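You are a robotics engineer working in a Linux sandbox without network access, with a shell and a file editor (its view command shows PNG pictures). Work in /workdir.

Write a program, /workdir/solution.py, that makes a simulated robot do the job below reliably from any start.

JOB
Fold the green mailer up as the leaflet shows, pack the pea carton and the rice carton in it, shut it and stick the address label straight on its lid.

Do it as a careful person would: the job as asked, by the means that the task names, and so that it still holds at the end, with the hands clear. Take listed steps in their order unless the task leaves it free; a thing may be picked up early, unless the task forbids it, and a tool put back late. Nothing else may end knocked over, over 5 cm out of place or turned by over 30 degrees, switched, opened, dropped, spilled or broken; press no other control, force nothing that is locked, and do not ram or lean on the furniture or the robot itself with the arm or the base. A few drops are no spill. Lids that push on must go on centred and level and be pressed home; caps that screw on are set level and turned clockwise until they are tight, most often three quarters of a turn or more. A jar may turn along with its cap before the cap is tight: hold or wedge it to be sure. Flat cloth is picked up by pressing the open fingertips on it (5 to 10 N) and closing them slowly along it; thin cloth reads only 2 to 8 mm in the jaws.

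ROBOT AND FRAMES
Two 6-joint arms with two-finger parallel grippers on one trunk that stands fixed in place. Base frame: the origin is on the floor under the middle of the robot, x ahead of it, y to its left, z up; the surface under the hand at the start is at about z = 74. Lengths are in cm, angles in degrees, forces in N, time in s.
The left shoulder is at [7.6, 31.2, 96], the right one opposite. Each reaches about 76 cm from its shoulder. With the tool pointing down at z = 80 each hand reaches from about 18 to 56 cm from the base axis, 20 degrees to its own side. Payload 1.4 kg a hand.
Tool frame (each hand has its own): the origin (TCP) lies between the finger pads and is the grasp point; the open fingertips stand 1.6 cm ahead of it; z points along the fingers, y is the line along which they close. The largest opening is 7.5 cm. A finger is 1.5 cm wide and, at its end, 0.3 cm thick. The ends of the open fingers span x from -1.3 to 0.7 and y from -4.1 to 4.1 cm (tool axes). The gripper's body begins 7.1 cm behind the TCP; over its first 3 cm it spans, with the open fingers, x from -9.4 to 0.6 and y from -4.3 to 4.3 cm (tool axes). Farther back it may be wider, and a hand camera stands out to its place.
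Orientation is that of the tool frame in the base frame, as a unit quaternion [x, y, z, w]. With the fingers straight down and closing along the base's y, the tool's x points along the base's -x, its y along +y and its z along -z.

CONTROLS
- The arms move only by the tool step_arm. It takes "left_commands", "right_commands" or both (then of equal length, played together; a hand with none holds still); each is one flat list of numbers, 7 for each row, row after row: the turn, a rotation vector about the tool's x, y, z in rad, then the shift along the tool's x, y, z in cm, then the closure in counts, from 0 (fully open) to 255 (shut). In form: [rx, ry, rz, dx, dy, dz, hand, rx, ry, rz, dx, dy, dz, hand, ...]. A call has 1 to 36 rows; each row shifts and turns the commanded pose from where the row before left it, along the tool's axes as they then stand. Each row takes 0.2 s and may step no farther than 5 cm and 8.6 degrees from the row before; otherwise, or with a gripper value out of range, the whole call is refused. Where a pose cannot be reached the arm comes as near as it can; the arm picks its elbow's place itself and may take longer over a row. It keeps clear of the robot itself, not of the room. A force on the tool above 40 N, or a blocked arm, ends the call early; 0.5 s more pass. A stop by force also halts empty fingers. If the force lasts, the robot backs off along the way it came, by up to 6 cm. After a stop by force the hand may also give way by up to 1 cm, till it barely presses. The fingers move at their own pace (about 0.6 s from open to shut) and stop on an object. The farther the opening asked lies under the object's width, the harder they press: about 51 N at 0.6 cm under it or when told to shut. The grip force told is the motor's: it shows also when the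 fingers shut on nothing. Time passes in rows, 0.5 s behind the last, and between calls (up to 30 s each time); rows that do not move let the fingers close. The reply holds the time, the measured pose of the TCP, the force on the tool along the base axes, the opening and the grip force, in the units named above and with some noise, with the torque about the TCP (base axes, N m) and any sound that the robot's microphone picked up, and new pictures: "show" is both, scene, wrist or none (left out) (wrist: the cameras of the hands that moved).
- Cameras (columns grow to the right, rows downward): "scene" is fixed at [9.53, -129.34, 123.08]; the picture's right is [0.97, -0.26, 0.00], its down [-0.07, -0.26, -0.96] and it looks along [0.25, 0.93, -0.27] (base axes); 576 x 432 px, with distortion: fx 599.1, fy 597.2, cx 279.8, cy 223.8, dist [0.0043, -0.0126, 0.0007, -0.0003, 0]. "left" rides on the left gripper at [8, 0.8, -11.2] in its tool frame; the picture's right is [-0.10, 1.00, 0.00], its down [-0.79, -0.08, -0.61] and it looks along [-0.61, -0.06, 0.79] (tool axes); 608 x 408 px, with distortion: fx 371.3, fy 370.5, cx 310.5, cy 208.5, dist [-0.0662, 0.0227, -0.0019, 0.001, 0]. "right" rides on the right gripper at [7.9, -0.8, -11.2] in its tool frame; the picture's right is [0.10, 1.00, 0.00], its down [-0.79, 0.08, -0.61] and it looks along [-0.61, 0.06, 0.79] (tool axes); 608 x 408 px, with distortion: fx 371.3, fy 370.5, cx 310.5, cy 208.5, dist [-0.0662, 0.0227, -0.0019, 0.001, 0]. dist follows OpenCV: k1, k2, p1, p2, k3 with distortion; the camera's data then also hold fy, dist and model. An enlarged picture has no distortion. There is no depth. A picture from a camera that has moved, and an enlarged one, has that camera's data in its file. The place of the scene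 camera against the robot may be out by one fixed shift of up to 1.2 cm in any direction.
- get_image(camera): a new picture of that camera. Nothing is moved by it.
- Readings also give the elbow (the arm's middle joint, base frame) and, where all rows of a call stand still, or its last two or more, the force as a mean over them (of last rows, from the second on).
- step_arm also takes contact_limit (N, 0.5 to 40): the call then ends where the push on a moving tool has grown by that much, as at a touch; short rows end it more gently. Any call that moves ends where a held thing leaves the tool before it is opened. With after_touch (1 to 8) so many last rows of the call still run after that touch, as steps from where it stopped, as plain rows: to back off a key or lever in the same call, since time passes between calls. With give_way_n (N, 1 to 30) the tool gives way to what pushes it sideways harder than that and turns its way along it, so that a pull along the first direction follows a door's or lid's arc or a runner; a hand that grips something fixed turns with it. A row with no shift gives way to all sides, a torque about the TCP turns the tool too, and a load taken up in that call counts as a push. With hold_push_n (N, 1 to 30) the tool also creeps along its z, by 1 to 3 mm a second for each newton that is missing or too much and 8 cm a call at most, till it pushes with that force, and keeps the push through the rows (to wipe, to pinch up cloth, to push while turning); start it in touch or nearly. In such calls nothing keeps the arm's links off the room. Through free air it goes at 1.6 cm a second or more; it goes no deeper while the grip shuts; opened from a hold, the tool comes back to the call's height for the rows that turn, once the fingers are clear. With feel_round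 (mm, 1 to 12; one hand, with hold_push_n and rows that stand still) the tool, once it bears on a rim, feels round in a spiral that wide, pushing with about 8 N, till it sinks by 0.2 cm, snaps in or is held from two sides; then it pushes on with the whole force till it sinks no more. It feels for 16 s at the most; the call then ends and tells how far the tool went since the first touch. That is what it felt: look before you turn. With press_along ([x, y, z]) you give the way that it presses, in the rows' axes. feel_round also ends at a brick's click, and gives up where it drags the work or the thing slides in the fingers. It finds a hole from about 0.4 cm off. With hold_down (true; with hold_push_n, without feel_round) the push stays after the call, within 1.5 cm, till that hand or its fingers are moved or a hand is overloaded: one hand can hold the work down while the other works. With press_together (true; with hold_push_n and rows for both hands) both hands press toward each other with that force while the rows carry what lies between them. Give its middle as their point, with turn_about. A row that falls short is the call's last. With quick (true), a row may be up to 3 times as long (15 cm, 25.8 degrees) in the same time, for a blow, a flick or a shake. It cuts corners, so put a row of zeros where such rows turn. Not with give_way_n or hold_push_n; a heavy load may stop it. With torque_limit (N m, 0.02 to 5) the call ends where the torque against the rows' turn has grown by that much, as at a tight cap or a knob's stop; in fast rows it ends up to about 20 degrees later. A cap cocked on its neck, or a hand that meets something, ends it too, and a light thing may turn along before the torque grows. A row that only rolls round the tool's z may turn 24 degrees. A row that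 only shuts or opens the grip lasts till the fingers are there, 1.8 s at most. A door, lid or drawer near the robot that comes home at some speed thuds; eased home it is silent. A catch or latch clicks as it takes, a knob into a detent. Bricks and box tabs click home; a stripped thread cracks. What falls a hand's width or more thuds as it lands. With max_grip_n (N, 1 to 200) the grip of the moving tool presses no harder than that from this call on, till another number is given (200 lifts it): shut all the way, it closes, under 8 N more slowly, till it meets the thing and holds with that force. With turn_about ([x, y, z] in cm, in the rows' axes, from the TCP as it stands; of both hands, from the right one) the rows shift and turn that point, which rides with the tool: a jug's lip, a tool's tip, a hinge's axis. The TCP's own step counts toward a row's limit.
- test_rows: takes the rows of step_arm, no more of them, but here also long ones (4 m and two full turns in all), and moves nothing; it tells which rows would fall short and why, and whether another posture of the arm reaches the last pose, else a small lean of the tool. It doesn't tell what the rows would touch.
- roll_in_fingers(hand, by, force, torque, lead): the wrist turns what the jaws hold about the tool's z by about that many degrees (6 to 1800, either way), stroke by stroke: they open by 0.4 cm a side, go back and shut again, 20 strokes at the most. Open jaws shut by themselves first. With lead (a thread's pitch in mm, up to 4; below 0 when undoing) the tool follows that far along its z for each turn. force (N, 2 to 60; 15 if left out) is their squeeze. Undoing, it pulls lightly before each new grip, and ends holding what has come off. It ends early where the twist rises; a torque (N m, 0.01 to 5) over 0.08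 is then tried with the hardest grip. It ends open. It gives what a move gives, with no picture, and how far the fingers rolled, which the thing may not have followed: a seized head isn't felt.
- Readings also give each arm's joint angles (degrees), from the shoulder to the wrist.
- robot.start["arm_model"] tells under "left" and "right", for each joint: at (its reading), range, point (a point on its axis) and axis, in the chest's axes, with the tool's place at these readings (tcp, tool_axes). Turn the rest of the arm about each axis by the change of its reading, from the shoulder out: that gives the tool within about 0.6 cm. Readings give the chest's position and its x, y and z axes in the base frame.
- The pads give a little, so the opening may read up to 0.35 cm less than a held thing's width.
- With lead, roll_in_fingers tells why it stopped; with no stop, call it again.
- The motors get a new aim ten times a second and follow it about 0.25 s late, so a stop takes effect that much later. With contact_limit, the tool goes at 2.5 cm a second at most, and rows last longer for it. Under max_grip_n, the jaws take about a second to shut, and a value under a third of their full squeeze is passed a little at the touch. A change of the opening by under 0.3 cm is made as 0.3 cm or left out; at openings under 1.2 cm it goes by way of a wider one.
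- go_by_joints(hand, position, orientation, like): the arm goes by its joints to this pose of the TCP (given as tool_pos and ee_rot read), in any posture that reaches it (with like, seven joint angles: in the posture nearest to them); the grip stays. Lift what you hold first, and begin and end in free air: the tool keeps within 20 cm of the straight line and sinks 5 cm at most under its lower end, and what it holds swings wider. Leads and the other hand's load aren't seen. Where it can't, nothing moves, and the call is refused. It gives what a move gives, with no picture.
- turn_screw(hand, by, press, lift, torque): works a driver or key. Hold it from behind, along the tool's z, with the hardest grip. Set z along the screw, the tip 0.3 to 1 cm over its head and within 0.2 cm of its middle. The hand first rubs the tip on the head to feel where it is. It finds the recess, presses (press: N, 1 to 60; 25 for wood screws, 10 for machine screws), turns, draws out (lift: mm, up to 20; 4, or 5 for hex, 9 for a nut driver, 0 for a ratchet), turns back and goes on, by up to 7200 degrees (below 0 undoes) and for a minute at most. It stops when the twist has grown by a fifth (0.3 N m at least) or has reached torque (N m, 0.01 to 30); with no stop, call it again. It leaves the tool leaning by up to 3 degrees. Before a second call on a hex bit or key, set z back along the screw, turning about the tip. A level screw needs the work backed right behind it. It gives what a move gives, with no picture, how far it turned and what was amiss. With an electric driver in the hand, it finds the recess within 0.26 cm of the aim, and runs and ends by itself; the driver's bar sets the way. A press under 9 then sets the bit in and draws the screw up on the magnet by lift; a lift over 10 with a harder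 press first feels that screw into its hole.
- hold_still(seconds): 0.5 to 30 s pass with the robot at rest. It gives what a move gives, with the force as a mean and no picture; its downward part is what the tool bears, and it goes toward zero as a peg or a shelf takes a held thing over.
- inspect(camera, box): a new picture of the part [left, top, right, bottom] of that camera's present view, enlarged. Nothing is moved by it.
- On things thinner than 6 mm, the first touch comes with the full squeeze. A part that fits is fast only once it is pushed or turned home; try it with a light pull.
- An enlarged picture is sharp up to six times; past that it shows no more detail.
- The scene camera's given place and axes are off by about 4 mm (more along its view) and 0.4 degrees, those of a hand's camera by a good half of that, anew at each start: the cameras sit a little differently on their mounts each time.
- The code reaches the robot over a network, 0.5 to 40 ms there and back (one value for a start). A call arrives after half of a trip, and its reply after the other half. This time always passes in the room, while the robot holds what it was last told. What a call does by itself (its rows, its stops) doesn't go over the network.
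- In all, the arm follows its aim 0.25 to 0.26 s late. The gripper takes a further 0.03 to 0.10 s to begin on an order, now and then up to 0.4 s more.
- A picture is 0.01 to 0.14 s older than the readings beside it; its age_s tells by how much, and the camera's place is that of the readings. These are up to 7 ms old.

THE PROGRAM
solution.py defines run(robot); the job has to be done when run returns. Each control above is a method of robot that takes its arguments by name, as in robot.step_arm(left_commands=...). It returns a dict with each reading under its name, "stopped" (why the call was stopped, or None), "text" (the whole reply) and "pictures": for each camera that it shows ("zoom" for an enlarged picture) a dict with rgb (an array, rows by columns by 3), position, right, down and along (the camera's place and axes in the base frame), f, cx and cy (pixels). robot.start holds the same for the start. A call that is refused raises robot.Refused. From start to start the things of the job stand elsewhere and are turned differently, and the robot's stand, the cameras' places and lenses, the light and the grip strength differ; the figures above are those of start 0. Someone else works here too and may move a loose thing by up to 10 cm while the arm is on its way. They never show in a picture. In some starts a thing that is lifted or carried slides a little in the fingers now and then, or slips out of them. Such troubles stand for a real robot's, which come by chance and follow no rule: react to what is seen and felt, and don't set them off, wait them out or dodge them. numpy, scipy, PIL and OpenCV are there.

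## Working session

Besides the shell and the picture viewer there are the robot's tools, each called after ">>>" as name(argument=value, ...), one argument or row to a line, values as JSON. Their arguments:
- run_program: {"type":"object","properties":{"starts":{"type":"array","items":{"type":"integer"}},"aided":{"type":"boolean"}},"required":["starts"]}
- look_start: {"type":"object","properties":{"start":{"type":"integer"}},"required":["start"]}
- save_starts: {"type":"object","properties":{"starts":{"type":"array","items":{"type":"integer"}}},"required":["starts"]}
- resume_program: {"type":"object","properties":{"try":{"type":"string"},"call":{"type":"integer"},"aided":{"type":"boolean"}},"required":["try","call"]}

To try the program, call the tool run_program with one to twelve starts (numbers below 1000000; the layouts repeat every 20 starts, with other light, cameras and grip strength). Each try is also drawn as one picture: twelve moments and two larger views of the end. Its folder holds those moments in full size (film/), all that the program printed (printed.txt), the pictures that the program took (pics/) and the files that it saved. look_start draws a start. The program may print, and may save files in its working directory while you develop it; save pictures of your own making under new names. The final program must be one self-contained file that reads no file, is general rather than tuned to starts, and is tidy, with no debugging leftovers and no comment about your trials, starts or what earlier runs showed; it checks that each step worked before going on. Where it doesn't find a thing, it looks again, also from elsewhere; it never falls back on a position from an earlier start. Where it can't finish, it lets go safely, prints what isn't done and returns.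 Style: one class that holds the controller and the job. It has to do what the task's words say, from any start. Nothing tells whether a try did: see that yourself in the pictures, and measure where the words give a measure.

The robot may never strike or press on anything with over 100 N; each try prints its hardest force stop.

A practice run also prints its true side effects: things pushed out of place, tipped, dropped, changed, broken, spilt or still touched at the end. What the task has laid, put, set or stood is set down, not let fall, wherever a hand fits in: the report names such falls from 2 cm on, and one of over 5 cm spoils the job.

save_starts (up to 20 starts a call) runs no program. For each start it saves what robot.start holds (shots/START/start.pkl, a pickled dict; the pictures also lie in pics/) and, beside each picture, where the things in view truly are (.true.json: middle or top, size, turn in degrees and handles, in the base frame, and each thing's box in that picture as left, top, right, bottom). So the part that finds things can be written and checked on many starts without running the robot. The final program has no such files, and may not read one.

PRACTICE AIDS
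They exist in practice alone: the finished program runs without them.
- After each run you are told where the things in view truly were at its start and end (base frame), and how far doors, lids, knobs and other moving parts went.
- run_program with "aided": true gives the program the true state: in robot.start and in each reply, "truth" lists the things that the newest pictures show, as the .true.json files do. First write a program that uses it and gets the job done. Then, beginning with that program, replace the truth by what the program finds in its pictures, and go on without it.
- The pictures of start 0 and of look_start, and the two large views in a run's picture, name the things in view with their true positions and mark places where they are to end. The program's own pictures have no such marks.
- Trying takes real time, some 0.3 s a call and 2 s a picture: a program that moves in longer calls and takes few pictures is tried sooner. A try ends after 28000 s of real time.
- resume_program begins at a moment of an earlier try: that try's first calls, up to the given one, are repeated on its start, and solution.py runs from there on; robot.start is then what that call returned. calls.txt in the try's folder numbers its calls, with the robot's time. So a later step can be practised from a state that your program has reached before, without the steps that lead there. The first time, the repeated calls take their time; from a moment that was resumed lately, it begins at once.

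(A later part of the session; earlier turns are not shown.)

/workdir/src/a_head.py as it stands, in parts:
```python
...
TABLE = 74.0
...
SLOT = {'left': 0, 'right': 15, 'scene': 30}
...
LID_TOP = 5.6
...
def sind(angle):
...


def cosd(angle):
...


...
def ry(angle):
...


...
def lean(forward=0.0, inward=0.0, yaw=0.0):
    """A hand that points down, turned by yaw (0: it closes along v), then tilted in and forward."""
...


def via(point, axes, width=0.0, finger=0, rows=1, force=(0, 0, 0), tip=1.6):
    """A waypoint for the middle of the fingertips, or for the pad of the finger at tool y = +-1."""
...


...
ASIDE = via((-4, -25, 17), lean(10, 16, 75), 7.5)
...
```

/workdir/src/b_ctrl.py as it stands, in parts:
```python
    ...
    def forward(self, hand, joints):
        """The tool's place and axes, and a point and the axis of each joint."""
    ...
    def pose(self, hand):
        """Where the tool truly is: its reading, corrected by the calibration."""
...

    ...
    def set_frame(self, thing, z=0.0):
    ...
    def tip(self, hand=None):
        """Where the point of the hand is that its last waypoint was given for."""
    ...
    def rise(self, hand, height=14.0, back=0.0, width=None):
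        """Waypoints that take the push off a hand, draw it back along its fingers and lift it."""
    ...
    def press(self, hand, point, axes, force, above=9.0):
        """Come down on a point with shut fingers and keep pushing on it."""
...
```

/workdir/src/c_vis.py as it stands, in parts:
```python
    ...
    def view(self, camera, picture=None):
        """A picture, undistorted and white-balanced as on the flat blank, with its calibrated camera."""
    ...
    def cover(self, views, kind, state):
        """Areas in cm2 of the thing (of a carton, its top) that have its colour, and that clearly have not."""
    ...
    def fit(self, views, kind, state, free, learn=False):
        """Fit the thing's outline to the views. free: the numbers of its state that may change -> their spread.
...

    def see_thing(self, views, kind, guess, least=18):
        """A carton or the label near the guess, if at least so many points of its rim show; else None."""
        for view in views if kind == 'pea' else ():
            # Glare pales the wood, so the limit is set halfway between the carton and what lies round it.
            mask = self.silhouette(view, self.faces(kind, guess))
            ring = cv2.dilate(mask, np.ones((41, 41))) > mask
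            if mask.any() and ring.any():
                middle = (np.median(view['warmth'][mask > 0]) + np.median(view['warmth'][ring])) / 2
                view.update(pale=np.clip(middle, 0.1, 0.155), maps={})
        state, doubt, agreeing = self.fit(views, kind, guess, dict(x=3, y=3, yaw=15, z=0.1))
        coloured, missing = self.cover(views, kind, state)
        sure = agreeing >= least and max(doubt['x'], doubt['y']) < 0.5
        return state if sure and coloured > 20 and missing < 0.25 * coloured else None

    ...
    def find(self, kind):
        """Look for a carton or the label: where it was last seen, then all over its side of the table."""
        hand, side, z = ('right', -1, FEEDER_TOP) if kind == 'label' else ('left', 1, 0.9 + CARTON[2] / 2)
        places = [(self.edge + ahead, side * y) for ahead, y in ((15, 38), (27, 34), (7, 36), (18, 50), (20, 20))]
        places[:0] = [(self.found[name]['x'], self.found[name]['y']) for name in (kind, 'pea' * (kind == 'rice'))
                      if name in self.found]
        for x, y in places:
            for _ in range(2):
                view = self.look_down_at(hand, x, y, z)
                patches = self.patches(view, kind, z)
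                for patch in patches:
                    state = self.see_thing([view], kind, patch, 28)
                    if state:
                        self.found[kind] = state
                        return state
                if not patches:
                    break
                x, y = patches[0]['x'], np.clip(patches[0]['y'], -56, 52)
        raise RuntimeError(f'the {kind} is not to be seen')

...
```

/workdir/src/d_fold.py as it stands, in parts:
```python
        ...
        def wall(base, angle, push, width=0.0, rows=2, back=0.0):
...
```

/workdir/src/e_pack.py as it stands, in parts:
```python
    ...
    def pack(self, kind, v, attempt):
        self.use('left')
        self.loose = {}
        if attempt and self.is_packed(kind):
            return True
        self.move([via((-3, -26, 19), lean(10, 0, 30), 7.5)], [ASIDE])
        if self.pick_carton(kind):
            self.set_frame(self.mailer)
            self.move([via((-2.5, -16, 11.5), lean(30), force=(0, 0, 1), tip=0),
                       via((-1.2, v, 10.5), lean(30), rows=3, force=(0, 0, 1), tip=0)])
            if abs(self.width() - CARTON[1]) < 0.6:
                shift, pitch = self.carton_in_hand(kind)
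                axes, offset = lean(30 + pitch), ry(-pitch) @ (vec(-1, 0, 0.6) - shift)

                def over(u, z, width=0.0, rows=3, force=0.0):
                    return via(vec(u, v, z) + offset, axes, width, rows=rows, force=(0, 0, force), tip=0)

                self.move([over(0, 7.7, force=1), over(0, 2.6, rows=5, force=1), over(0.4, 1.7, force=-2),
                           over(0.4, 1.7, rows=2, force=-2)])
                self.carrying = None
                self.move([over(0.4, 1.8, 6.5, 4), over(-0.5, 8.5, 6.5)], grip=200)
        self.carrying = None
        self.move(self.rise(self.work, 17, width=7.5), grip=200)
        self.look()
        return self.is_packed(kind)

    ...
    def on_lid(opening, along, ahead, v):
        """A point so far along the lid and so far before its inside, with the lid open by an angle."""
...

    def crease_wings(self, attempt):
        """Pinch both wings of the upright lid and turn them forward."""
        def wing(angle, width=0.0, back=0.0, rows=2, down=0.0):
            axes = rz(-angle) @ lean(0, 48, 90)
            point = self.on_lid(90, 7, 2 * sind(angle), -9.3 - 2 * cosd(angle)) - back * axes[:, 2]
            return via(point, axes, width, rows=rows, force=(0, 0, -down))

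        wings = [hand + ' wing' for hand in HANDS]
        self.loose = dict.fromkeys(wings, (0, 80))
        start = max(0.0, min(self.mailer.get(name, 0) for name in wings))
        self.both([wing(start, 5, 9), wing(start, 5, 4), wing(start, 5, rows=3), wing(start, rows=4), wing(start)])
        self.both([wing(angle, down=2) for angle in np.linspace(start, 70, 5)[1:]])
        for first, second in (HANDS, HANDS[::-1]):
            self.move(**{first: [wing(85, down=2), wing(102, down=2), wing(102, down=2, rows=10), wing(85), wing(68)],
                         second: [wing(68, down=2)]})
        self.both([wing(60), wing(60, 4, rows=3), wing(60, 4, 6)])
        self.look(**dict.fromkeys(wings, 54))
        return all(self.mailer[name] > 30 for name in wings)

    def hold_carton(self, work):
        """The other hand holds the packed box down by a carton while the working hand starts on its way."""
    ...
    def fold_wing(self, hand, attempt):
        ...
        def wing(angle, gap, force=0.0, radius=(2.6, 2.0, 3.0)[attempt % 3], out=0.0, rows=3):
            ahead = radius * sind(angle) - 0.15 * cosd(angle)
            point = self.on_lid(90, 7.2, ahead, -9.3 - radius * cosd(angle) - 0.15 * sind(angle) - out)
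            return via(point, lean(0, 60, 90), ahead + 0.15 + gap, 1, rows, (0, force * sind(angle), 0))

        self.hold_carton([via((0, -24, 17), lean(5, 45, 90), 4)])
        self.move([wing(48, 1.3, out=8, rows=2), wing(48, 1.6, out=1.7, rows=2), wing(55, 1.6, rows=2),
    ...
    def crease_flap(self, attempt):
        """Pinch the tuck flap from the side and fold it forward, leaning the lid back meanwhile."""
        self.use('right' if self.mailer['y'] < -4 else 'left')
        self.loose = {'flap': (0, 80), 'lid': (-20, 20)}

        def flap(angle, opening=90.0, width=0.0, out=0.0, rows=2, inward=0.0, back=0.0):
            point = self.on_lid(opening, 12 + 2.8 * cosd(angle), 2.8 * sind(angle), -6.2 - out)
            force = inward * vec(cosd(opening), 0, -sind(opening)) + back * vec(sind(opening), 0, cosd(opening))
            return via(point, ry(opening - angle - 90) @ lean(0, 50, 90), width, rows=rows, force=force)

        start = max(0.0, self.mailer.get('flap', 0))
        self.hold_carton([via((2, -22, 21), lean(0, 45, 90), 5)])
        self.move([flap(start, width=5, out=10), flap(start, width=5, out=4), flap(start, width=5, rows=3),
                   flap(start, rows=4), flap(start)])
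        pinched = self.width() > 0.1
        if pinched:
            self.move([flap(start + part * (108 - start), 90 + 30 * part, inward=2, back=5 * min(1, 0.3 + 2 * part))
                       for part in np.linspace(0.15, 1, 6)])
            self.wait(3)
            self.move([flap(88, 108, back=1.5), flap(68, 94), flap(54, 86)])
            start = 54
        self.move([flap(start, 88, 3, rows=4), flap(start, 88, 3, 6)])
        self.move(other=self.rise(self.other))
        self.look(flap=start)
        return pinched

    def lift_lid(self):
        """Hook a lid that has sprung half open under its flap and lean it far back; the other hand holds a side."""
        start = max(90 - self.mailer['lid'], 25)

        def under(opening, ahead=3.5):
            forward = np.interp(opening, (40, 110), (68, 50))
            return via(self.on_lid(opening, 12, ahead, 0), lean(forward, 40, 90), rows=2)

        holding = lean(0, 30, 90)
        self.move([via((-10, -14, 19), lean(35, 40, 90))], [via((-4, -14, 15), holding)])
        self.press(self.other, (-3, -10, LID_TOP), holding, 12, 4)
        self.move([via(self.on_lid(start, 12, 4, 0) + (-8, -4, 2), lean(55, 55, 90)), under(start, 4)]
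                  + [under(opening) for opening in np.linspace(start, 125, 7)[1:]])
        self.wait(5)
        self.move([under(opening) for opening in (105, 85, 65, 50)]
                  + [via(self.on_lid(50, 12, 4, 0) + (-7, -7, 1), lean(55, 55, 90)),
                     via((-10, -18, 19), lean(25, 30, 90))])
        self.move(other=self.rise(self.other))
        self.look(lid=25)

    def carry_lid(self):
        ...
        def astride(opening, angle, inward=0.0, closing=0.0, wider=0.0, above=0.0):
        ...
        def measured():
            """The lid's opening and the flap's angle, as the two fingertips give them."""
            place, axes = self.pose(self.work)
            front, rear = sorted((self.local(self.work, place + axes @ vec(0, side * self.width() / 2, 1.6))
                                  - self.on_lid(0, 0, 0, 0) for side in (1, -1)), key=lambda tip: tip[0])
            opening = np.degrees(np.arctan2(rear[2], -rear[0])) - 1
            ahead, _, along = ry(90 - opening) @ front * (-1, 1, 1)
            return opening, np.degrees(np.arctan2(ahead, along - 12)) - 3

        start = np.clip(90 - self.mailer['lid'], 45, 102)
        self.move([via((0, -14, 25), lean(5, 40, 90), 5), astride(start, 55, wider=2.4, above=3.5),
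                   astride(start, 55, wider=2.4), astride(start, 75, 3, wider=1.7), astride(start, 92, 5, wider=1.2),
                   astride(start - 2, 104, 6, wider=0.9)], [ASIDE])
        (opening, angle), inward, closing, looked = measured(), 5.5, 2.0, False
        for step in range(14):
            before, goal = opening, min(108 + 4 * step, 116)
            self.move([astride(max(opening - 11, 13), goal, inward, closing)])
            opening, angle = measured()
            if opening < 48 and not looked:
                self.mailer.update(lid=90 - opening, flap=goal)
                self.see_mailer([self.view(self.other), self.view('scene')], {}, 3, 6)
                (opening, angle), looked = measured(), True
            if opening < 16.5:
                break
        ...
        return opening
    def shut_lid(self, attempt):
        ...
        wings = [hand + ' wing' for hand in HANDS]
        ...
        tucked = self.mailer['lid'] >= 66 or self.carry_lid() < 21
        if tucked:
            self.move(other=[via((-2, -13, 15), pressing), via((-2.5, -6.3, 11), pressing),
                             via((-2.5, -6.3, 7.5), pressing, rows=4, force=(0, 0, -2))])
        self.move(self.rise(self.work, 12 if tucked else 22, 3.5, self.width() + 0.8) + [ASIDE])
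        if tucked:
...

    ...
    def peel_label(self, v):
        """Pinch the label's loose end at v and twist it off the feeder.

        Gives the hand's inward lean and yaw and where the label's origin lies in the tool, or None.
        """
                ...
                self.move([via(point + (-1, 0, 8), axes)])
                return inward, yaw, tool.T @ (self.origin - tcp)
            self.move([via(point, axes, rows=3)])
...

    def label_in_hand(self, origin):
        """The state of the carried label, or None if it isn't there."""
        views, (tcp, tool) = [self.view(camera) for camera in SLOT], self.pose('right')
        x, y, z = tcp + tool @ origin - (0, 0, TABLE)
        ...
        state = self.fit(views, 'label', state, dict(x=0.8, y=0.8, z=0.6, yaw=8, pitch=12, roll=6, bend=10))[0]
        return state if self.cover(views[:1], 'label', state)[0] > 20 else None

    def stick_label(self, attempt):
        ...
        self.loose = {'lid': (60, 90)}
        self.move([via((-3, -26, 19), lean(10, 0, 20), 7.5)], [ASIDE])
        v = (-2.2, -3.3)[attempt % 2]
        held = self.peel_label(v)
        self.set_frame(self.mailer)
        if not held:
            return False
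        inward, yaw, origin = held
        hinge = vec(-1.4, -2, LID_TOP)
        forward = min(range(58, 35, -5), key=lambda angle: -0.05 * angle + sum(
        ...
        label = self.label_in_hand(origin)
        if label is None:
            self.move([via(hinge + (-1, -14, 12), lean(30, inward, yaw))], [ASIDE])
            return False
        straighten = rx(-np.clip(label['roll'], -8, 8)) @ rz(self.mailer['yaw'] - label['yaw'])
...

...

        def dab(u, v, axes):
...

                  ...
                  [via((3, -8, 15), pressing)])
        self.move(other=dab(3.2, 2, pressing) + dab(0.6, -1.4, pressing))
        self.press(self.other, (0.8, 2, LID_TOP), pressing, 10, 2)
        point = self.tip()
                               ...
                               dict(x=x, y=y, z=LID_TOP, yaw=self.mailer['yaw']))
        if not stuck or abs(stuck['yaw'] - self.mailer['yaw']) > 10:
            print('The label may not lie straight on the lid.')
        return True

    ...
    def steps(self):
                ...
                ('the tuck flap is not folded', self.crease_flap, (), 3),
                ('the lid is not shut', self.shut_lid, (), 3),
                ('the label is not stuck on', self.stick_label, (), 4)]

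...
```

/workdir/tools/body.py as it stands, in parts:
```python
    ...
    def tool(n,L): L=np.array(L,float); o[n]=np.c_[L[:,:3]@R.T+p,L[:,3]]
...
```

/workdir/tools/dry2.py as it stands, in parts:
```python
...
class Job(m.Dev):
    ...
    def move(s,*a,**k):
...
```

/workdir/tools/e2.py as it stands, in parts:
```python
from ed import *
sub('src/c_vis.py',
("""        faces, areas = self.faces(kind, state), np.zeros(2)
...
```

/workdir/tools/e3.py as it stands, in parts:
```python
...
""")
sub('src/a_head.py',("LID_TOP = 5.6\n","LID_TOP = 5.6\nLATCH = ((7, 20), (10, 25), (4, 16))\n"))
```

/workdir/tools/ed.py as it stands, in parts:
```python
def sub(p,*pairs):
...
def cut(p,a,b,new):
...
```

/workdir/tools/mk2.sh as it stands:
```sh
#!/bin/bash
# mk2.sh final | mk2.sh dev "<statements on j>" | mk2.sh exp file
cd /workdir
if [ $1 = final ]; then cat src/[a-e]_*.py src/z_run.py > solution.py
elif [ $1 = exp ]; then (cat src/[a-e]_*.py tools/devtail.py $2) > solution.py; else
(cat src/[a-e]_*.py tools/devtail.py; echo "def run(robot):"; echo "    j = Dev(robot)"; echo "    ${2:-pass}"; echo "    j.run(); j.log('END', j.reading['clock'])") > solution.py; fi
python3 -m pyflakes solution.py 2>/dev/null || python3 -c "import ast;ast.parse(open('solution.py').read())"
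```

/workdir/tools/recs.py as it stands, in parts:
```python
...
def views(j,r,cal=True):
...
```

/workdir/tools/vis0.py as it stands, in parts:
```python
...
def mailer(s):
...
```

View /tmp/a.jpg

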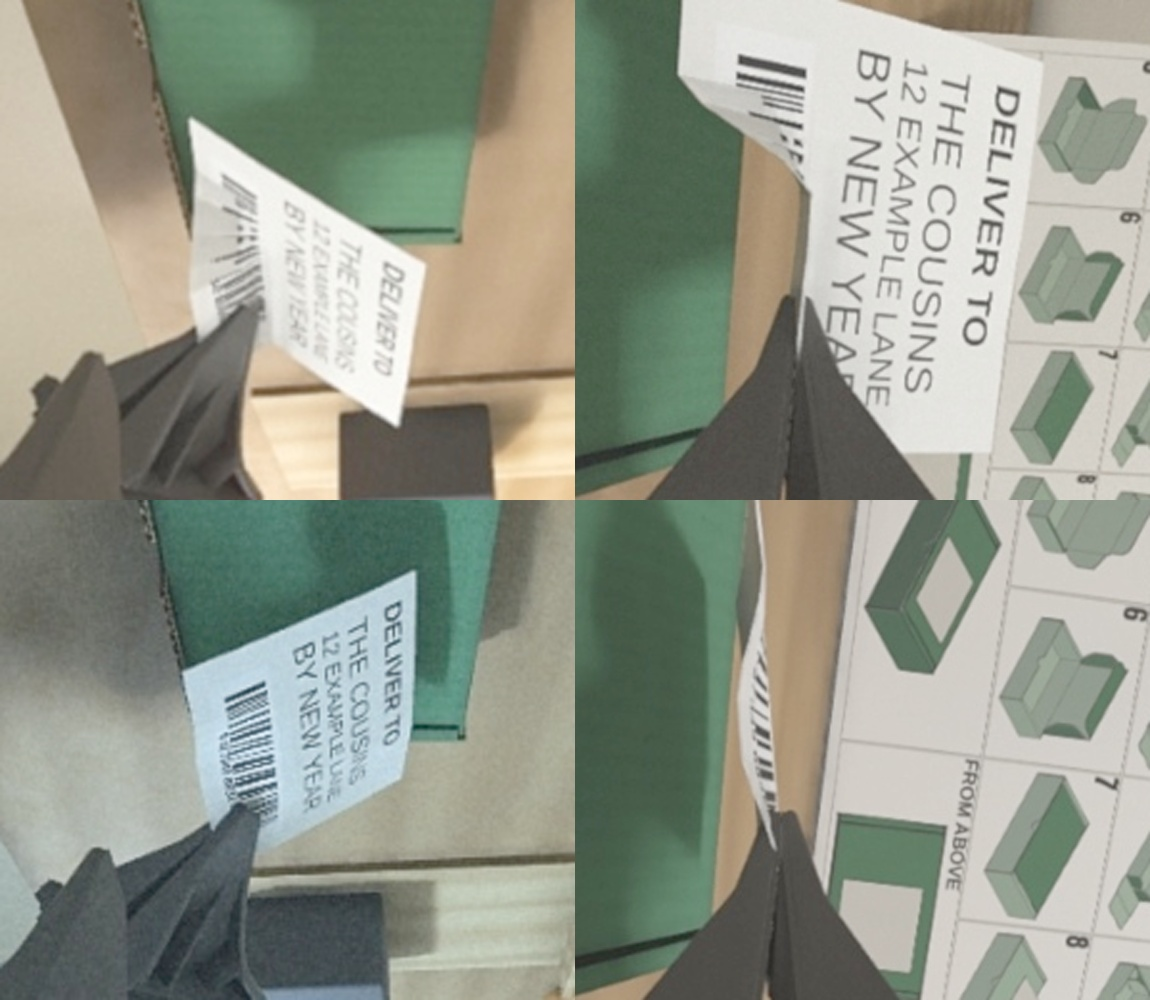

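```bash
cd /workdir; cp -r src /tmp/src_101; cat tools/ed.py; python3 - <<'E'
import sys; sys.path.insert(0,'tools')
from ed import *
sub('src/c_vis.py',
('''    def see_thing(self, views, kind, guess, least=18):
        """A carton or the label near the guess, if at least so many points of its rim show; else None."""''',
 '''    def see_thing(self, views, kind, guess, strict=False):
        """A carton or the label near the guess, or None. It has to show plainly where the guess may be anything."""'''),
('''        sure = agreeing >= least and max(doubt['x'], doubt['y']) < 0.5
        return state if sure and coloured > 20 and missing < 0.25 * coloured else None''',
 '''        plain = agreeing >= 28 and coloured > 20 and missing < 0.25 * coloured
        likely = agreeing >= 18 and coloured > 15 and missing < 0.8 * coloured
        return state if max(doubt['x'], doubt['y']) < 0.5 and (plain if strict else likely) else None'''),
("state = self.see_thing([view], kind, patch, 28)","state = self.see_thing([view], kind, patch, True)"))
sub('src/a_head.py',("        self.carrying = None\n","        self.carrying = None\n        self.peeled = None\n"))
sub('src/e_pack.py',
('''    def crease_wings(self, attempt):''','''    def opening(self):
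        """How far the lid is open. It stands upright unless it is plainly seen to lean forward."""
        return 90 - self.mailer.get('lid', 0) * (self.mailer.get('lid', 0) > 5)

    def crease_wings(self, attempt):'''),
("        self.loose = dict.fromkeys(wings, (0, 80))\n","        self.loose = {'lid': (-10, 20), **dict.fromkeys(wings, (0, 80))}\n"),
('''            point = self.on_lid(90, 7.2, ahead, -9.3 - radius * cosd(angle) - 0.15 * sind(angle) - out)
            return via(point, lean(0, 60, 90), ahead + 0.15 + gap, 1, rows, (0, force * sind(angle), 0))

''','''            point = self.on_lid(opening, 7.2, ahead, -9.3 - radius * cosd(angle) - 0.15 * sind(angle) - out)
            return via(point, lean(opening - 90, 60, 90), ahead + 0.15 + gap, 1, rows, (0, force * sind(angle), 0))

        opening = self.opening()
'''),
('''        start = max(0.0, self.mailer.get('flap', 0))
        self.hold_carton([via((2, -22, 21), lean(0, 45, 90), 5)])
        self.move([flap(start, width=5, out=10), flap(start, width=5, out=4), flap(start, width=5, rows=3),
                   flap(start, rows=4), flap(start)])''','''        start, rest = max(0.0, self.mailer.get('flap', 0)), self.opening()
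        self.hold_carton([via((2, -22, 21), lean(0, 45, 90), 5)])
        self.move([flap(start, rest, 5, 10), flap(start, rest, 5, 4), flap(start, rest, 5, rows=3),
                   flap(start, rows=4), flap(start)])'''),
('''        holding = lean(0, 30, 90)
        self.move([via((-10, -14, 19), lean(35, 40, 90))], [via((-4, -14, 15), holding)])
        self.press(self.other, (-3, -10, LID_TOP), holding, 12, 4)
''','''        holding = lean(0, 55, 90)
        self.move([via((-10, -14, 19), lean(35, 40, 90))], [via((-5, -16, 15), holding), via((-5, -13, 9), holding)])
        self.press(self.other, (-5, -9.6, LID_TOP), holding, 10, 2)
'''),
('''        start = np.clip(90 - self.mailer['lid'], 45, 102)''','''        start = max(self.opening(), 45)'''),
('''        (opening, angle), inward, closing, looked = measured(), 5.5, 2.0, False
''','''        for inward in (8, 10):
            if (ry(90 - start) @ (self.tip() - self.on_lid(0, 0, 0, 0)))[2] > 11.3:
                self.move([astride(start - 2, 106, inward, wider=0.9)])
        (opening, angle), inward, closing, looked = measured(), 5.5, 2.0, False
'''),
('''            if opening < 48 and not looked:''','''            wedged = self.reading[self.work + '_grasp_force'] > 1.3
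            if start > 80 and step and 45 < opening < 60 and not wedged:
                break
            if opening < 48 and not looked:'''),
('''        if tucked:
            self.move(other=[via((-2.5, -6.3, LID_TOP), pressing, rows=rows, force=(0, 0, -15)) for rows in (6, 4)])
            self.move(other=self.rise(self.other))
''','''        for _ in range(3 * bool(tucked)):
            # The push is eased first, so that a flap that stands on the cartons springs forward to the front wall.
            self.move(other=[via((-2.5, -6.3, z), pressing, rows=rows, force=(0, 0, -force))
                             for z, rows, force in ((8.6, 3, 0), (8.6, 3, 0), (LID_TOP, 7, 15), (LID_TOP, 4, 15))])
            if self.tip(self.other)[2] < 6.1:
                break
        self.move(other=self.rise(self.other))
'''),
("('the lid is not shut', self.shut_lid, (), 3)","('the lid is not shut', self.shut_lid, (), 4)"),
('''        self.move([via((-3, -26, 19), lean(10, 0, 20), 7.5)], [ASIDE])
        v = (-2.2, -3.3)[attempt % 2]
        held = self.peel_label(v)
        self.set_frame(self.mailer)
        if not held:
            return False
        inward, yaw, origin = held
''','''        self.move([via((-3, -26, 19), lean(10, 0, 20), 7.5)], [ASIDE])
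        self.peeled = self.peeled or self.peel_label((-2.2, -3.3)[attempt % 2])
        self.set_frame(self.mailer)
        if not self.peeled:
            return False
        v, inward, yaw, origin = self.peeled
'''),
("return inward, yaw, tool.T","return v, inward, yaw, tool.T"),
("Gives the hand's inward lean and yaw and where","Gives v, the hand's inward lean and yaw, and where"),
('''        if label is None:
''','''        if label is None:
            self.peeled = None
'''),
('''        self.move(other=dab(3.2, 2, pressing) + dab(0.6, -1.4, pressing))
''','''        self.move(other=[via((1.8, 2, 12.5), pressing)]
                  + [point for spot in ((1.8, 2), (3.4, 2), (0.6, -1.4)) for point in dab(*spot, pressing)])
'''),
('''        if not stuck or abs(stuck['yaw'] - self.mailer['yaw']) > 10:
            print('The label may not lie straight on the lid.')
        return True''','''        if stuck and abs(stuck['yaw'] - self.mailer['yaw']) > 10:
            print('The label is stuck on, but not straight.')
        return stuck is not None'''))
cut('src/e_pack.py','''        views, (tcp, tool) = [self.view(camera) for camera in SLOT], self.pose('right')''','''        return state if self.cover(views[:1]''','''        views, (tcp, tool) = [self.view('left'), self.view('scene')], self.pose('right')
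        x, y, z = tcp + tool @ origin - (0, 0, TABLE)
        guesses = [dict(x=x, y=y, z=z, yaw=self.mailer['yaw'] - 4, pitch=pitch, roll=-7 * (pitch > 0), bend=35 - pitch)
                   for pitch in range(-50, 61, 10)]
        guesses.sort(key=lambda guess: self.cover(views, 'label', guess) @ (-1, 1))
        free = dict(x=0.5, y=0.7, z=0.5, yaw=4, pitch=10, roll=4, bend=10)
        state = max((self.fit(views, 'label', guess, free) for guess in guesses[:3]), key=lambda fitted: fitted[2])[0]
''')
E
grep -n "def label_in_hand" -A14 src/e_pack.py; grep -n "def lean" -A3 src/a_head.py
```

```text
def sub(p,*pairs):
    p='/workdir/'+p; s=open(p).read()
    for a,b in pairs:
        assert s.count(a)==1,(p,a,s.count(a)); s=s.replace(a,b)
    open(p,'w').write(s)
def cut(p,a,b,new):
    p='/workdir/'+p; s=open(p).read(); i=s.index(a); k=s.index(b,i) if b else len(s); open(p,'w').write(s[:i]+new+s[k:])
322:    def label_in_hand(self, origin):
323-        """The state of the carried label, or None if it isn't there."""
324-        views, (tcp, tool) = [self.view('left'), self.view('scene')], self.pose('right')
325-        x, y, z = tcp + tool @ origin - (0, 0, TABLE)
326-        guesses = [dict(x=x, y=y, z=z, yaw=self.mailer['yaw'] - 4, pitch=pitch, roll=-7 * (pitch > 0), bend=35 - pitch)
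327-                   for pitch in range(-50, 61, 10)]
328-        guesses.sort(key=lambda guess: self.cover(views, 'label', guess) @ (-1, 1))
329-        free = dict(x=0.5, y=0.7, z=0.5, yaw=4, pitch=10, roll=4, bend=10)
330-        state = max((self.fit(views, 'label', guess, free) for guess in guesses[:3]), key=lambda fitted: fitted[2])[0]
331-        return state if self.cover(views[:1], 'label', state)[0] > 20 else None
332-
333-    def stick_label(self, attempt):
334-        """Lay the label on the lid, far edge first, and press it on with the other hand."""
335-        self.use('right')
336-        self.loose = {'lid': (60, 90)}
84:def lean(forward=0.0, inward=0.0, yaw=0.0):
85-    """A hand that points down, turned by yaw (0: it closes along v), then tilted in and forward."""
86-    return ry(-forward) @ rx(inward) @ rz(yaw) @ np.diag([-1.0, 1.0, -1.0])
87-
```

```bash
cd /workdir; sed -i 's/lean(opening - 90, 60, 90)/lean(90 - opening, 60, 90)/' src/e_pack.py; tools/rs2.sh "j.TRIES=2; j.TRACE=True; j.SPLIT={'fold_wing'} if first==12 else set()" - 101_start106:12_0:12 101_start116:10_0:14 101_start118:14_1:14 101_start110:15_0:15 101_start103:15_0:15
```

```text
101_start106 264 598.0
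101_start116 275 565.3
101_start118 346 741.7
101_start110 328 701.8
101_start103 324 679.3
```

>>> resume_program(
  try="101_start106",
  call=264,
  aided=true,
)

```text
start 106: the program ran to its end; ended at 639 s after 49 calls; force stops 0; side effects: none; picture: runs/102_start106/film.png
truly, at the start (base frame, cm): green mailer middle [38.0, 4.1, 74.1], turned -94.0 degrees; pea carton middle [44.1, 50.2, 76.3], turned -154.0 degrees; green mailer inside top [38.4, 4.1, 74.3], turned -94.0 degrees; rice carton middle [48.4, 40.1, 76.3], turned -161.0 degrees; address label middle [34.8, -32.7, 82.4], turned -98.0 degrees; label feeder middle [38.5, -33.3, 78.6], turned -98.0 degrees; green mailer left front ear middle [30.3, 17.4, 74.1], turned to -0.0 degrees (shut 90.0, open 0.0); green mailer left inner wall middle [39.4, 23.0, 74.1], turned to 0.0 degrees (shut 90.0, open 0.0); green mailer left wall top middle [39.2, 20.0, 74.1], turned to 0.0 degrees (shut 90.0, open 0.0); green mailer left outer wall middle [39.0, 17.1, 74.1], turned to 0.0 degrees (shut 90.0, open 0.0); parcel label board middle [43.3, -34.0, 75.9], turned -98.0 degrees; green mailer left back ear middle [47.6, 16.1, 74.1], turned to 0.0 degrees (shut 90.0, open 0.0); green mailer front wall middle [29.2, 4.8, 74.1], turned to 0.0 degrees (shut 90.0, open 0.0); parcel goods board middle [46.3, 45.1, 75.9], turned -157.0 degrees; green mailer back wall middle [46.8, 3.4, 74.1], turned to -0.0 degrees (shut 90.0, open 0.0); green mailer left lid wing middle [56.4, 13.8, 74.1], turned to 0.0 degrees (shut 90.0, open 0.0)
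truly, at the end (base frame, cm): green mailer middle [40.7, -0.7, 74.1], turned -89.0 degrees; pea carton middle [40.7, -4.5, 75.7], turned 179.0 degrees; green mailer inside top [41.1, -0.7, 74.3], turned -89.0 degrees; rice carton middle [40.6, 3.2, 75.7], turned -180.0 degrees; address label middle [34.8, -32.7, 82.4], turned -98.0 degrees; label feeder middle [38.5, -33.3, 78.6], turned -98.0 degrees; green mailer left lid wing middle [45.0, 8.4, 85.7], turned to 92.3 degrees (shut 90.0, open 0.0); green mailer left wall top middle [40.6, 9.3, 79.5], turned to 81.8 degrees (shut 90.0, open 0.0); green mailer tuck flap middle [47.3, -0.7, 93.7], turned to -0.0 degrees (shut 90.0, open 0.0); green mailer right lid wing middle [45.2, -9.8, 85.7], turned to 93.1 degrees (shut 90.0, open 0.0); green mailer left front ear middle [37.1, 9.2, 76.7], turned to 89.5 degrees (shut 90.0, open 0.0); green mailer right wall top middle [40.8, -10.8, 79.5], turned to 89.6 degrees (shut 90.0, open 0.0); green mailer left outer wall middle [40.6, 9.6, 76.8], turned to 89.5 degrees (shut 90.0, open 0.0); green mailer left inner wall middle [40.6, 8.9, 76.9], turned to 97.4 degrees (shut 90.0, open 0.0); parcel label board middle [43.3, -34.0, 75.9], turned -98.0 degrees; green mailer lid middle [47.0, -0.7, 85.4], turned to -1.4 degrees (shut 90.0, open 0.0)
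truly, parts that move: green mailer left front ear turns from 90 (shut) to 0 (open) degrees: -0 at the start, -21.1 to 150.5 on the way, 89.5 at the end; green mailer left inner wall turns from 90 (shut) to 0 (open) degrees: 0 at the start, 0 to 112 on the way, 97.4 at the end; green mailer left wall top turns from 90 (shut) to 0 (open) degrees: 0 at the start, -0.2 to 98.9 on the way, 81.8 at the end; green mailer left outer wall turns from 90 (shut) to 0 (open) degrees: 0 at the start, 0 to 90.5 on the way, 89.5 at the end; green mailer left back ear turns from 90 (shut) to 0 (open) degrees: 0 at the start, -40.2 to 148.7 on the way, 89.5 at the end; green mailer front wall turns from 90 (shut) to 0 (open) degrees: 0 at the start, 0 to 143.7 on the way, 89.5 at the end; green mailer back wall turns from 90 (shut) to 0 (open) degrees: -0 at the start, -0 to 160.6 on the way, 89.8 at the end; green mailer left lid wing turns from 90 (shut) to 0 (open) degrees: 0 at the start, -14.6 to 162.1 on the way, 92.3 at the end
```

>>> resume_program(
  try="101_start110",
  call=328,
  aided=true,
)

```text
start 110: the program ran to its end; ended at 778 s after 35 calls; force stops 0; side effects: none; picture: runs/103_start110/film.png
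truly, at the start (base frame, cm): green mailer middle [40.4, -1.9, 74.1], turned -114.0 degrees; pea carton middle [37.6, 34.1, 76.3], turned -84.0 degrees; green mailer inside top [40.8, -2.1, 74.3], turned -114.0 degrees; rice carton middle [48.6, 34.7, 76.3], turned -91.0 degrees; address label middle [40.6, -35.3, 82.4], turned -80.0 degrees; green mailer right front ear middle [27.4, -10.1, 74.1], turned to -0.0 degrees (shut 90.0, open 0.0); green mailer right outer wall middle [35.2, -13.9, 74.1], turned to 0.0 degrees (shut 90.0, open 0.0); green mailer right wall top middle [34.0, -16.6, 74.1], turned to 0.0 degrees (shut 90.0, open 0.0); green mailer right inner wall middle [32.9, -19.3, 74.1], turned to 0.0 degrees (shut 90.0, open 0.0); green mailer front wall middle [32.4, 1.6, 74.1], turned to 0.0 degrees (shut 90.0, open 0.0); green mailer right back ear middle [43.3, -17.1, 74.1], turned to 0.0 degrees (shut 90.0, open 0.0); green mailer back wall middle [48.5, -5.5, 74.1], turned to -0.0 degrees (shut 90.0, open 0.0); green mailer left front ear middle [37.5, 13.2, 74.1], turned to -0.0 degrees (shut 90.0, open 0.0); green mailer right lid wing middle [52.2, -19.2, 74.1], turned to 0.0 degrees (shut 90.0, open 0.0); green mailer left outer wall middle [45.6, 10.0, 74.1], turned to 0.0 degrees (shut 90.0, open 0.0); green mailer lid middle [56.4, -8.9, 74.1], turned to -0.0 degrees (shut 90.0, open 0.0)
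truly, at the end (base frame, cm): green mailer middle [41.4, -2.8, 74.1], turned -89.0 degrees; address label middle [42.4, -4.9, 79.5], turned -93.0 degrees; green mailer right wall top middle [41.6, -12.8, 79.5], turned to 89.9 degrees (shut 90.0, open 0.0); green mailer left wall top middle [41.3, 7.3, 79.5], turned to 87.4 degrees (shut 90.0, open 0.0); green mailer right outer wall middle [41.6, -13.1, 76.8], turned to 89.5 degrees (shut 90.0, open 0.0); green mailer right lid wing middle [41.5, -11.9, 77.3], turned to 91.3 degrees (shut 90.0, open 0.0); green mailer left outer wall middle [41.3, 7.6, 76.8], turned to 89.5 degrees (shut 90.0, open 0.0); green mailer right inner wall middle [41.6, -12.4, 76.8], turned to 89.3 degrees (shut 90.0, open 0.0); green mailer left lid wing middle [41.3, 6.4, 77.3], turned to 90.2 degrees (shut 90.0, open 0.0); green mailer left inner wall middle [41.3, 6.9, 76.9], turned to 91.8 degrees (shut 90.0, open 0.0); label feeder middle [44.3, -34.7, 78.6], turned -80.0 degrees; green mailer lid middle [41.5, -2.8, 79.2], turned to 91.2 degrees (shut 90.0, open 0.0); parcel label board middle [49.1, -33.9, 75.9], turned -80.0 degrees; green mailer front wall middle [35.3, -2.8, 76.8], turned to 89.4 degrees (shut 90.0, open 0.0); green mailer tuck flap middle [35.6, -2.8, 76.7], turned to 88.3 degrees (shut 90.0, open 0.0); green mailer back wall middle [47.5, -2.7, 76.8], turned to 91.0 degrees (shut 90.0, open 0.0)
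truly, parts that move: green mailer right front ear turns from 90 (shut) to 0 (open) degrees: -0 at the start, -15.8 to 151.1 on the way, 89.5 at the end; green mailer right outer wall turns from 90 (shut) to 0 (open) degrees: 0 at the start, 0 to 90.5 on the way, 89.5 at the end; green mailer right wall top turns from 90 (shut) to 0 (open) degrees: 0 at the start, -0.3 to 99.4 on the way, 89.9 at the end; green mailer right inner wall turns from 90 (shut) to 0 (open) degrees: 0 at the start, 0 to 106.2 on the way, 89.3 at the end; green mailer front wall turns from 90 (shut) to 0 (open) degrees: 0 at the start, 0 to 141.9 on the way, 89.4 at the end; green mailer right back ear turns from 90 (shut) to 0 (open) degrees: 0 at the start, -71.1 to 146 on the way, 89.5 at the end; green mailer back wall turns from 90 (shut) to 0 (open) degrees: -0 at the start, -0 to 159.9 on the way, 91 at the end; green mailer left front ear turns from 90 (shut) to 0 (open) degrees: -0 at the start, -15.8 to 146.4 on the way, 89.5 at the end
```

>>> resume_program(
  try="101_start103",
  call=324,
  aided=true,
)

```text
start 103: the program ran to its end; ended at 756 s after 35 calls; force stops 0; side effects: none; picture: runs/104_start103/film.png
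truly, at the start (base frame, cm): green mailer middle [42.6, -6.7, 74.1], turned -88.0 degrees; pea carton middle [46.2, 39.7, 76.3], turned -172.0 degrees; green mailer inside top [43.0, -6.6, 74.3], turned -88.0 degrees; rice carton middle [47.1, 28.8, 76.3], turned -179.0 degrees; address label middle [44.4, -45.5, 82.4], turned -83.0 degrees; green mailer left front ear middle [33.4, 5.7, 74.1], turned to -0.0 degrees (shut 90.0, open 0.0); green mailer left inner wall middle [41.8, 12.2, 74.1], turned to 0.0 degrees (shut 90.0, open 0.0); green mailer left wall top middle [41.9, 9.3, 74.1], turned to 0.0 degrees (shut 90.0, open 0.0); green mailer left outer wall middle [42.1, 6.3, 74.1], turned to 0.0 degrees (shut 90.0, open 0.0); green mailer front wall middle [33.8, -7.0, 74.1], turned to 0.0 degrees (shut 90.0, open 0.0); green mailer left back ear middle [50.7, 6.4, 74.1], turned to 0.0 degrees (shut 90.0, open 0.0); label feeder middle [48.0, -45.0, 78.6], turned -83.0 degrees; parcel goods board middle [46.7, 34.2, 75.9], turned -175.0 degrees; green mailer back wall middle [51.4, -6.3, 74.1], turned to -0.0 degrees (shut 90.0, open 0.0); green mailer left lid wing middle [59.8, 5.2, 74.1], turned to 0.0 degrees (shut 90.0, open 0.0); green mailer right inner wall middle [43.3, -25.6, 74.1], turned to 0.0 degrees (shut 90.0, open 0.0)
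truly, at the end (base frame, cm): green mailer middle [41.9, -4.0, 74.1], turned -89.0 degrees; address label middle [42.7, -6.3, 79.4], turned -92.0 degrees; green mailer left wall top middle [41.7, 6.1, 79.5], turned to 89.2 degrees (shut 90.0, open 0.0); green mailer right wall top middle [42.0, -14.0, 79.5], turned to 89.7 degrees (shut 90.0, open 0.0); green mailer left outer wall middle [41.7, 6.4, 76.8], turned to 89.5 degrees (shut 90.0, open 0.0); green mailer left lid wing middle [41.7, 5.2, 77.3], turned to 91.0 degrees (shut 90.0, open 0.0); green mailer right outer wall middle [42.1, -14.3, 76.8], turned to 89.5 degrees (shut 90.0, open 0.0); green mailer left inner wall middle [41.7, 5.7, 76.9], turned to 90.0 degrees (shut 90.0, open 0.0); green mailer right lid wing middle [42.0, -13.1, 77.3], turned to 92.0 degrees (shut 90.0, open 0.0); green mailer right inner wall middle [42.0, -13.6, 76.8], turned to 89.5 degrees (shut 90.0, open 0.0); green mailer lid middle [42.0, -4.0, 79.2], turned to 91.2 degrees (shut 90.0, open 0.0); green mailer front wall middle [35.7, -4.1, 76.8], turned to 89.4 degrees (shut 90.0, open 0.0); green mailer tuck flap middle [36.0, -4.1, 76.7], turned to 88.3 degrees (shut 90.0, open 0.0); green mailer back wall middle [48.0, -3.9, 76.8], turned to 91.0 degrees (shut 90.0, open 0.0); parcel goods board middle [46.7, 34.2, 75.9], turned -175.0 degrees; label feeder middle [48.1, -45.0, 78.6], turned -83.0 degrees
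truly, parts that move: green mailer left front ear turns from 90 (shut) to 0 (open) degrees: -0 at the start, -28.4 to 147.1 on the way, 89.5 at the end; green mailer left inner wall turns from 90 (shut) to 0 (open) degrees: 0 at the start, -0.2 to 105.9 on the way, 90 at the end; green mailer left wall top turns from 90 (shut) to 0 (open) degrees: 0 at the start, -0.2 to 99.1 on the way, 89.2 at the end; green mailer left outer wall turns from 90 (shut) to 0 (open) degrees: 0 at the start, 0 to 90.5 on the way, 89.5 at the end; green mailer front wall turns from 90 (shut) to 0 (open) degrees: 0 at the start, 0 to 146.9 on the way, 89.4 at the end; green mailer left back ear turns from 90 (shut) to 0 (open) degrees: 0 at the start, -44.9 to 150.4 on the way, 89.5 at the end; green mailer back wall turns from 90 (shut) to 0 (open) degrees: -0 at the start, -0 to 152.4 on the way, 91 at the end; green mailer left lid wing turns from 90 (shut) to 0 (open) degrees: 0 at the start, -17.9 to 162.3 on the way, 91 at the end
```

>>> resume_program(
  try="101_start118",
  call=346,
  aided=true,
)

```text
start 118: the program ran to its end; ended at 834 s after 53 calls; force stops 0; side effects: none; picture: runs/105_start118/film.png
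truly, at the start (base frame, cm): green mailer middle [36.2, 0.7, 74.1], turned -134.0 degrees; pea carton middle [40.9, 46.4, 76.3], turned 170.0 degrees; green mailer inside top [36.5, 0.5, 74.3], turned -134.0 degrees; rice carton middle [38.4, 35.7, 76.3], turned 163.0 degrees; address label middle [31.6, -37.1, 82.4], turned -79.0 degrees; label feeder middle [35.2, -36.4, 78.6], turned -79.0 degrees; green mailer left front ear middle [38.9, 15.9, 74.1], turned to -0.0 degrees (shut 90.0, open 0.0); parcel label board middle [40.1, -35.4, 75.9], turned -79.0 degrees; green mailer front wall middle [29.9, 6.9, 74.1], turned to 0.0 degrees (shut 90.0, open 0.0); green mailer left outer wall middle [45.3, 10.1, 74.1], turned to 0.0 degrees (shut 90.0, open 0.0); green mailer left wall top middle [47.4, 12.2, 74.1], turned to 0.0 degrees (shut 90.0, open 0.0); green mailer left inner wall middle [49.4, 14.3, 74.1], turned to 0.0 degrees (shut 90.0, open 0.0); parcel goods board middle [39.6, 41.1, 75.9], turned 167.0 degrees; green mailer right lid wing middle [41.1, -19.5, 74.1], turned to 0.0 degrees (shut 90.0, open 0.0); green mailer left back ear middle [51.3, 3.8, 74.1], turned to 0.0 degrees (shut 90.0, open 0.0); green mailer right front ear middle [21.1, -2.3, 74.1], turned to -0.0 degrees (shut 90.0, open 0.0)
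truly, at the end (base frame, cm): green mailer middle [47.3, -3.6, 74.1], turned -110.0 degrees; pea carton middle [46.1, -7.0, 75.7], turned 160.0 degrees; green mailer inside top [47.7, -3.7, 74.3], turned -110.0 degrees; rice carton middle [48.3, 0.8, 75.7], turned 161.0 degrees; address label middle [31.6, -37.1, 82.4], turned -79.0 degrees; green mailer right lid wing middle [46.5, -13.0, 84.9], turned to 92.6 degrees (shut 90.0, open 0.0); green mailer left lid wing middle [52.7, 4.3, 84.9], turned to 90.1 degrees (shut 90.0, open 0.0); green mailer right wall top middle [43.9, -13.0, 79.5], turned to 90.3 degrees (shut 90.0, open 0.0); green mailer left wall top middle [50.6, 5.9, 79.5], turned to 87.1 degrees (shut 90.0, open 0.0); green mailer tuck flap middle [47.7, -3.7, 91.5], turned to 60.2 degrees (shut 90.0, open 0.0); green mailer left front ear middle [47.4, 7.0, 76.7], turned to 89.5 degrees (shut 90.0, open 0.0); green mailer right outer wall middle [43.8, -13.3, 76.8], turned to 89.5 degrees (shut 90.0, open 0.0); green mailer right inner wall middle [44.0, -12.7, 76.8], turned to 88.9 degrees (shut 90.0, open 0.0); green mailer left outer wall middle [50.7, 6.2, 76.8], turned to 89.5 degrees (shut 90.0, open 0.0); label feeder middle [35.2, -36.4, 78.6], turned -79.0 degrees; green mailer left inner wall middle [50.5, 5.5, 76.9], turned to 92.1 degrees (shut 90.0, open 0.0)
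truly, parts that move: green mailer left front ear turns from 90 (shut) to 0 (open) degrees: -0 at the start, -19.7 to 146.3 on the way, 89.5 at the end; green mailer front wall turns from 90 (shut) to 0 (open) degrees: 0 at the start, 0 to 143.2 on the way, 90.5 at the end; green mailer left outer wall turns from 90 (shut) to 0 (open) degrees: 0 at the start, 0 to 90.5 on the way, 89.5 at the end; green mailer left wall top turns from 90 (shut) to 0 (open) degrees: 0 at the start, -0.7 to 98.1 on the way, 87.1 at the end; green mailer left inner wall turns from 90 (shut) to 0 (open) degrees: 0 at the start, -0.8 to 108.5 on the way, 92.1 at the end; green mailer right lid wing turns from 90 (shut) to 0 (open) degrees: 0 at the start, -6.6 to 165.4 on the way, 92.6 at the end; green mailer left back ear turns from 90 (shut) to 0 (open) degrees: 0 at the start, -36.9 to 146.8 on the way, 89.5 at the end; green mailer right front ear turns from 90 (shut) to 0 (open) degrees: -0 at the start, -19.7 to 147.3 on the way, 89.5 at the end
FAILED shut_lid 0 39
FAILED shut_lid 1 51
Not finished: the lid is not shut (the step failed each time); the steps after that are not done.
```

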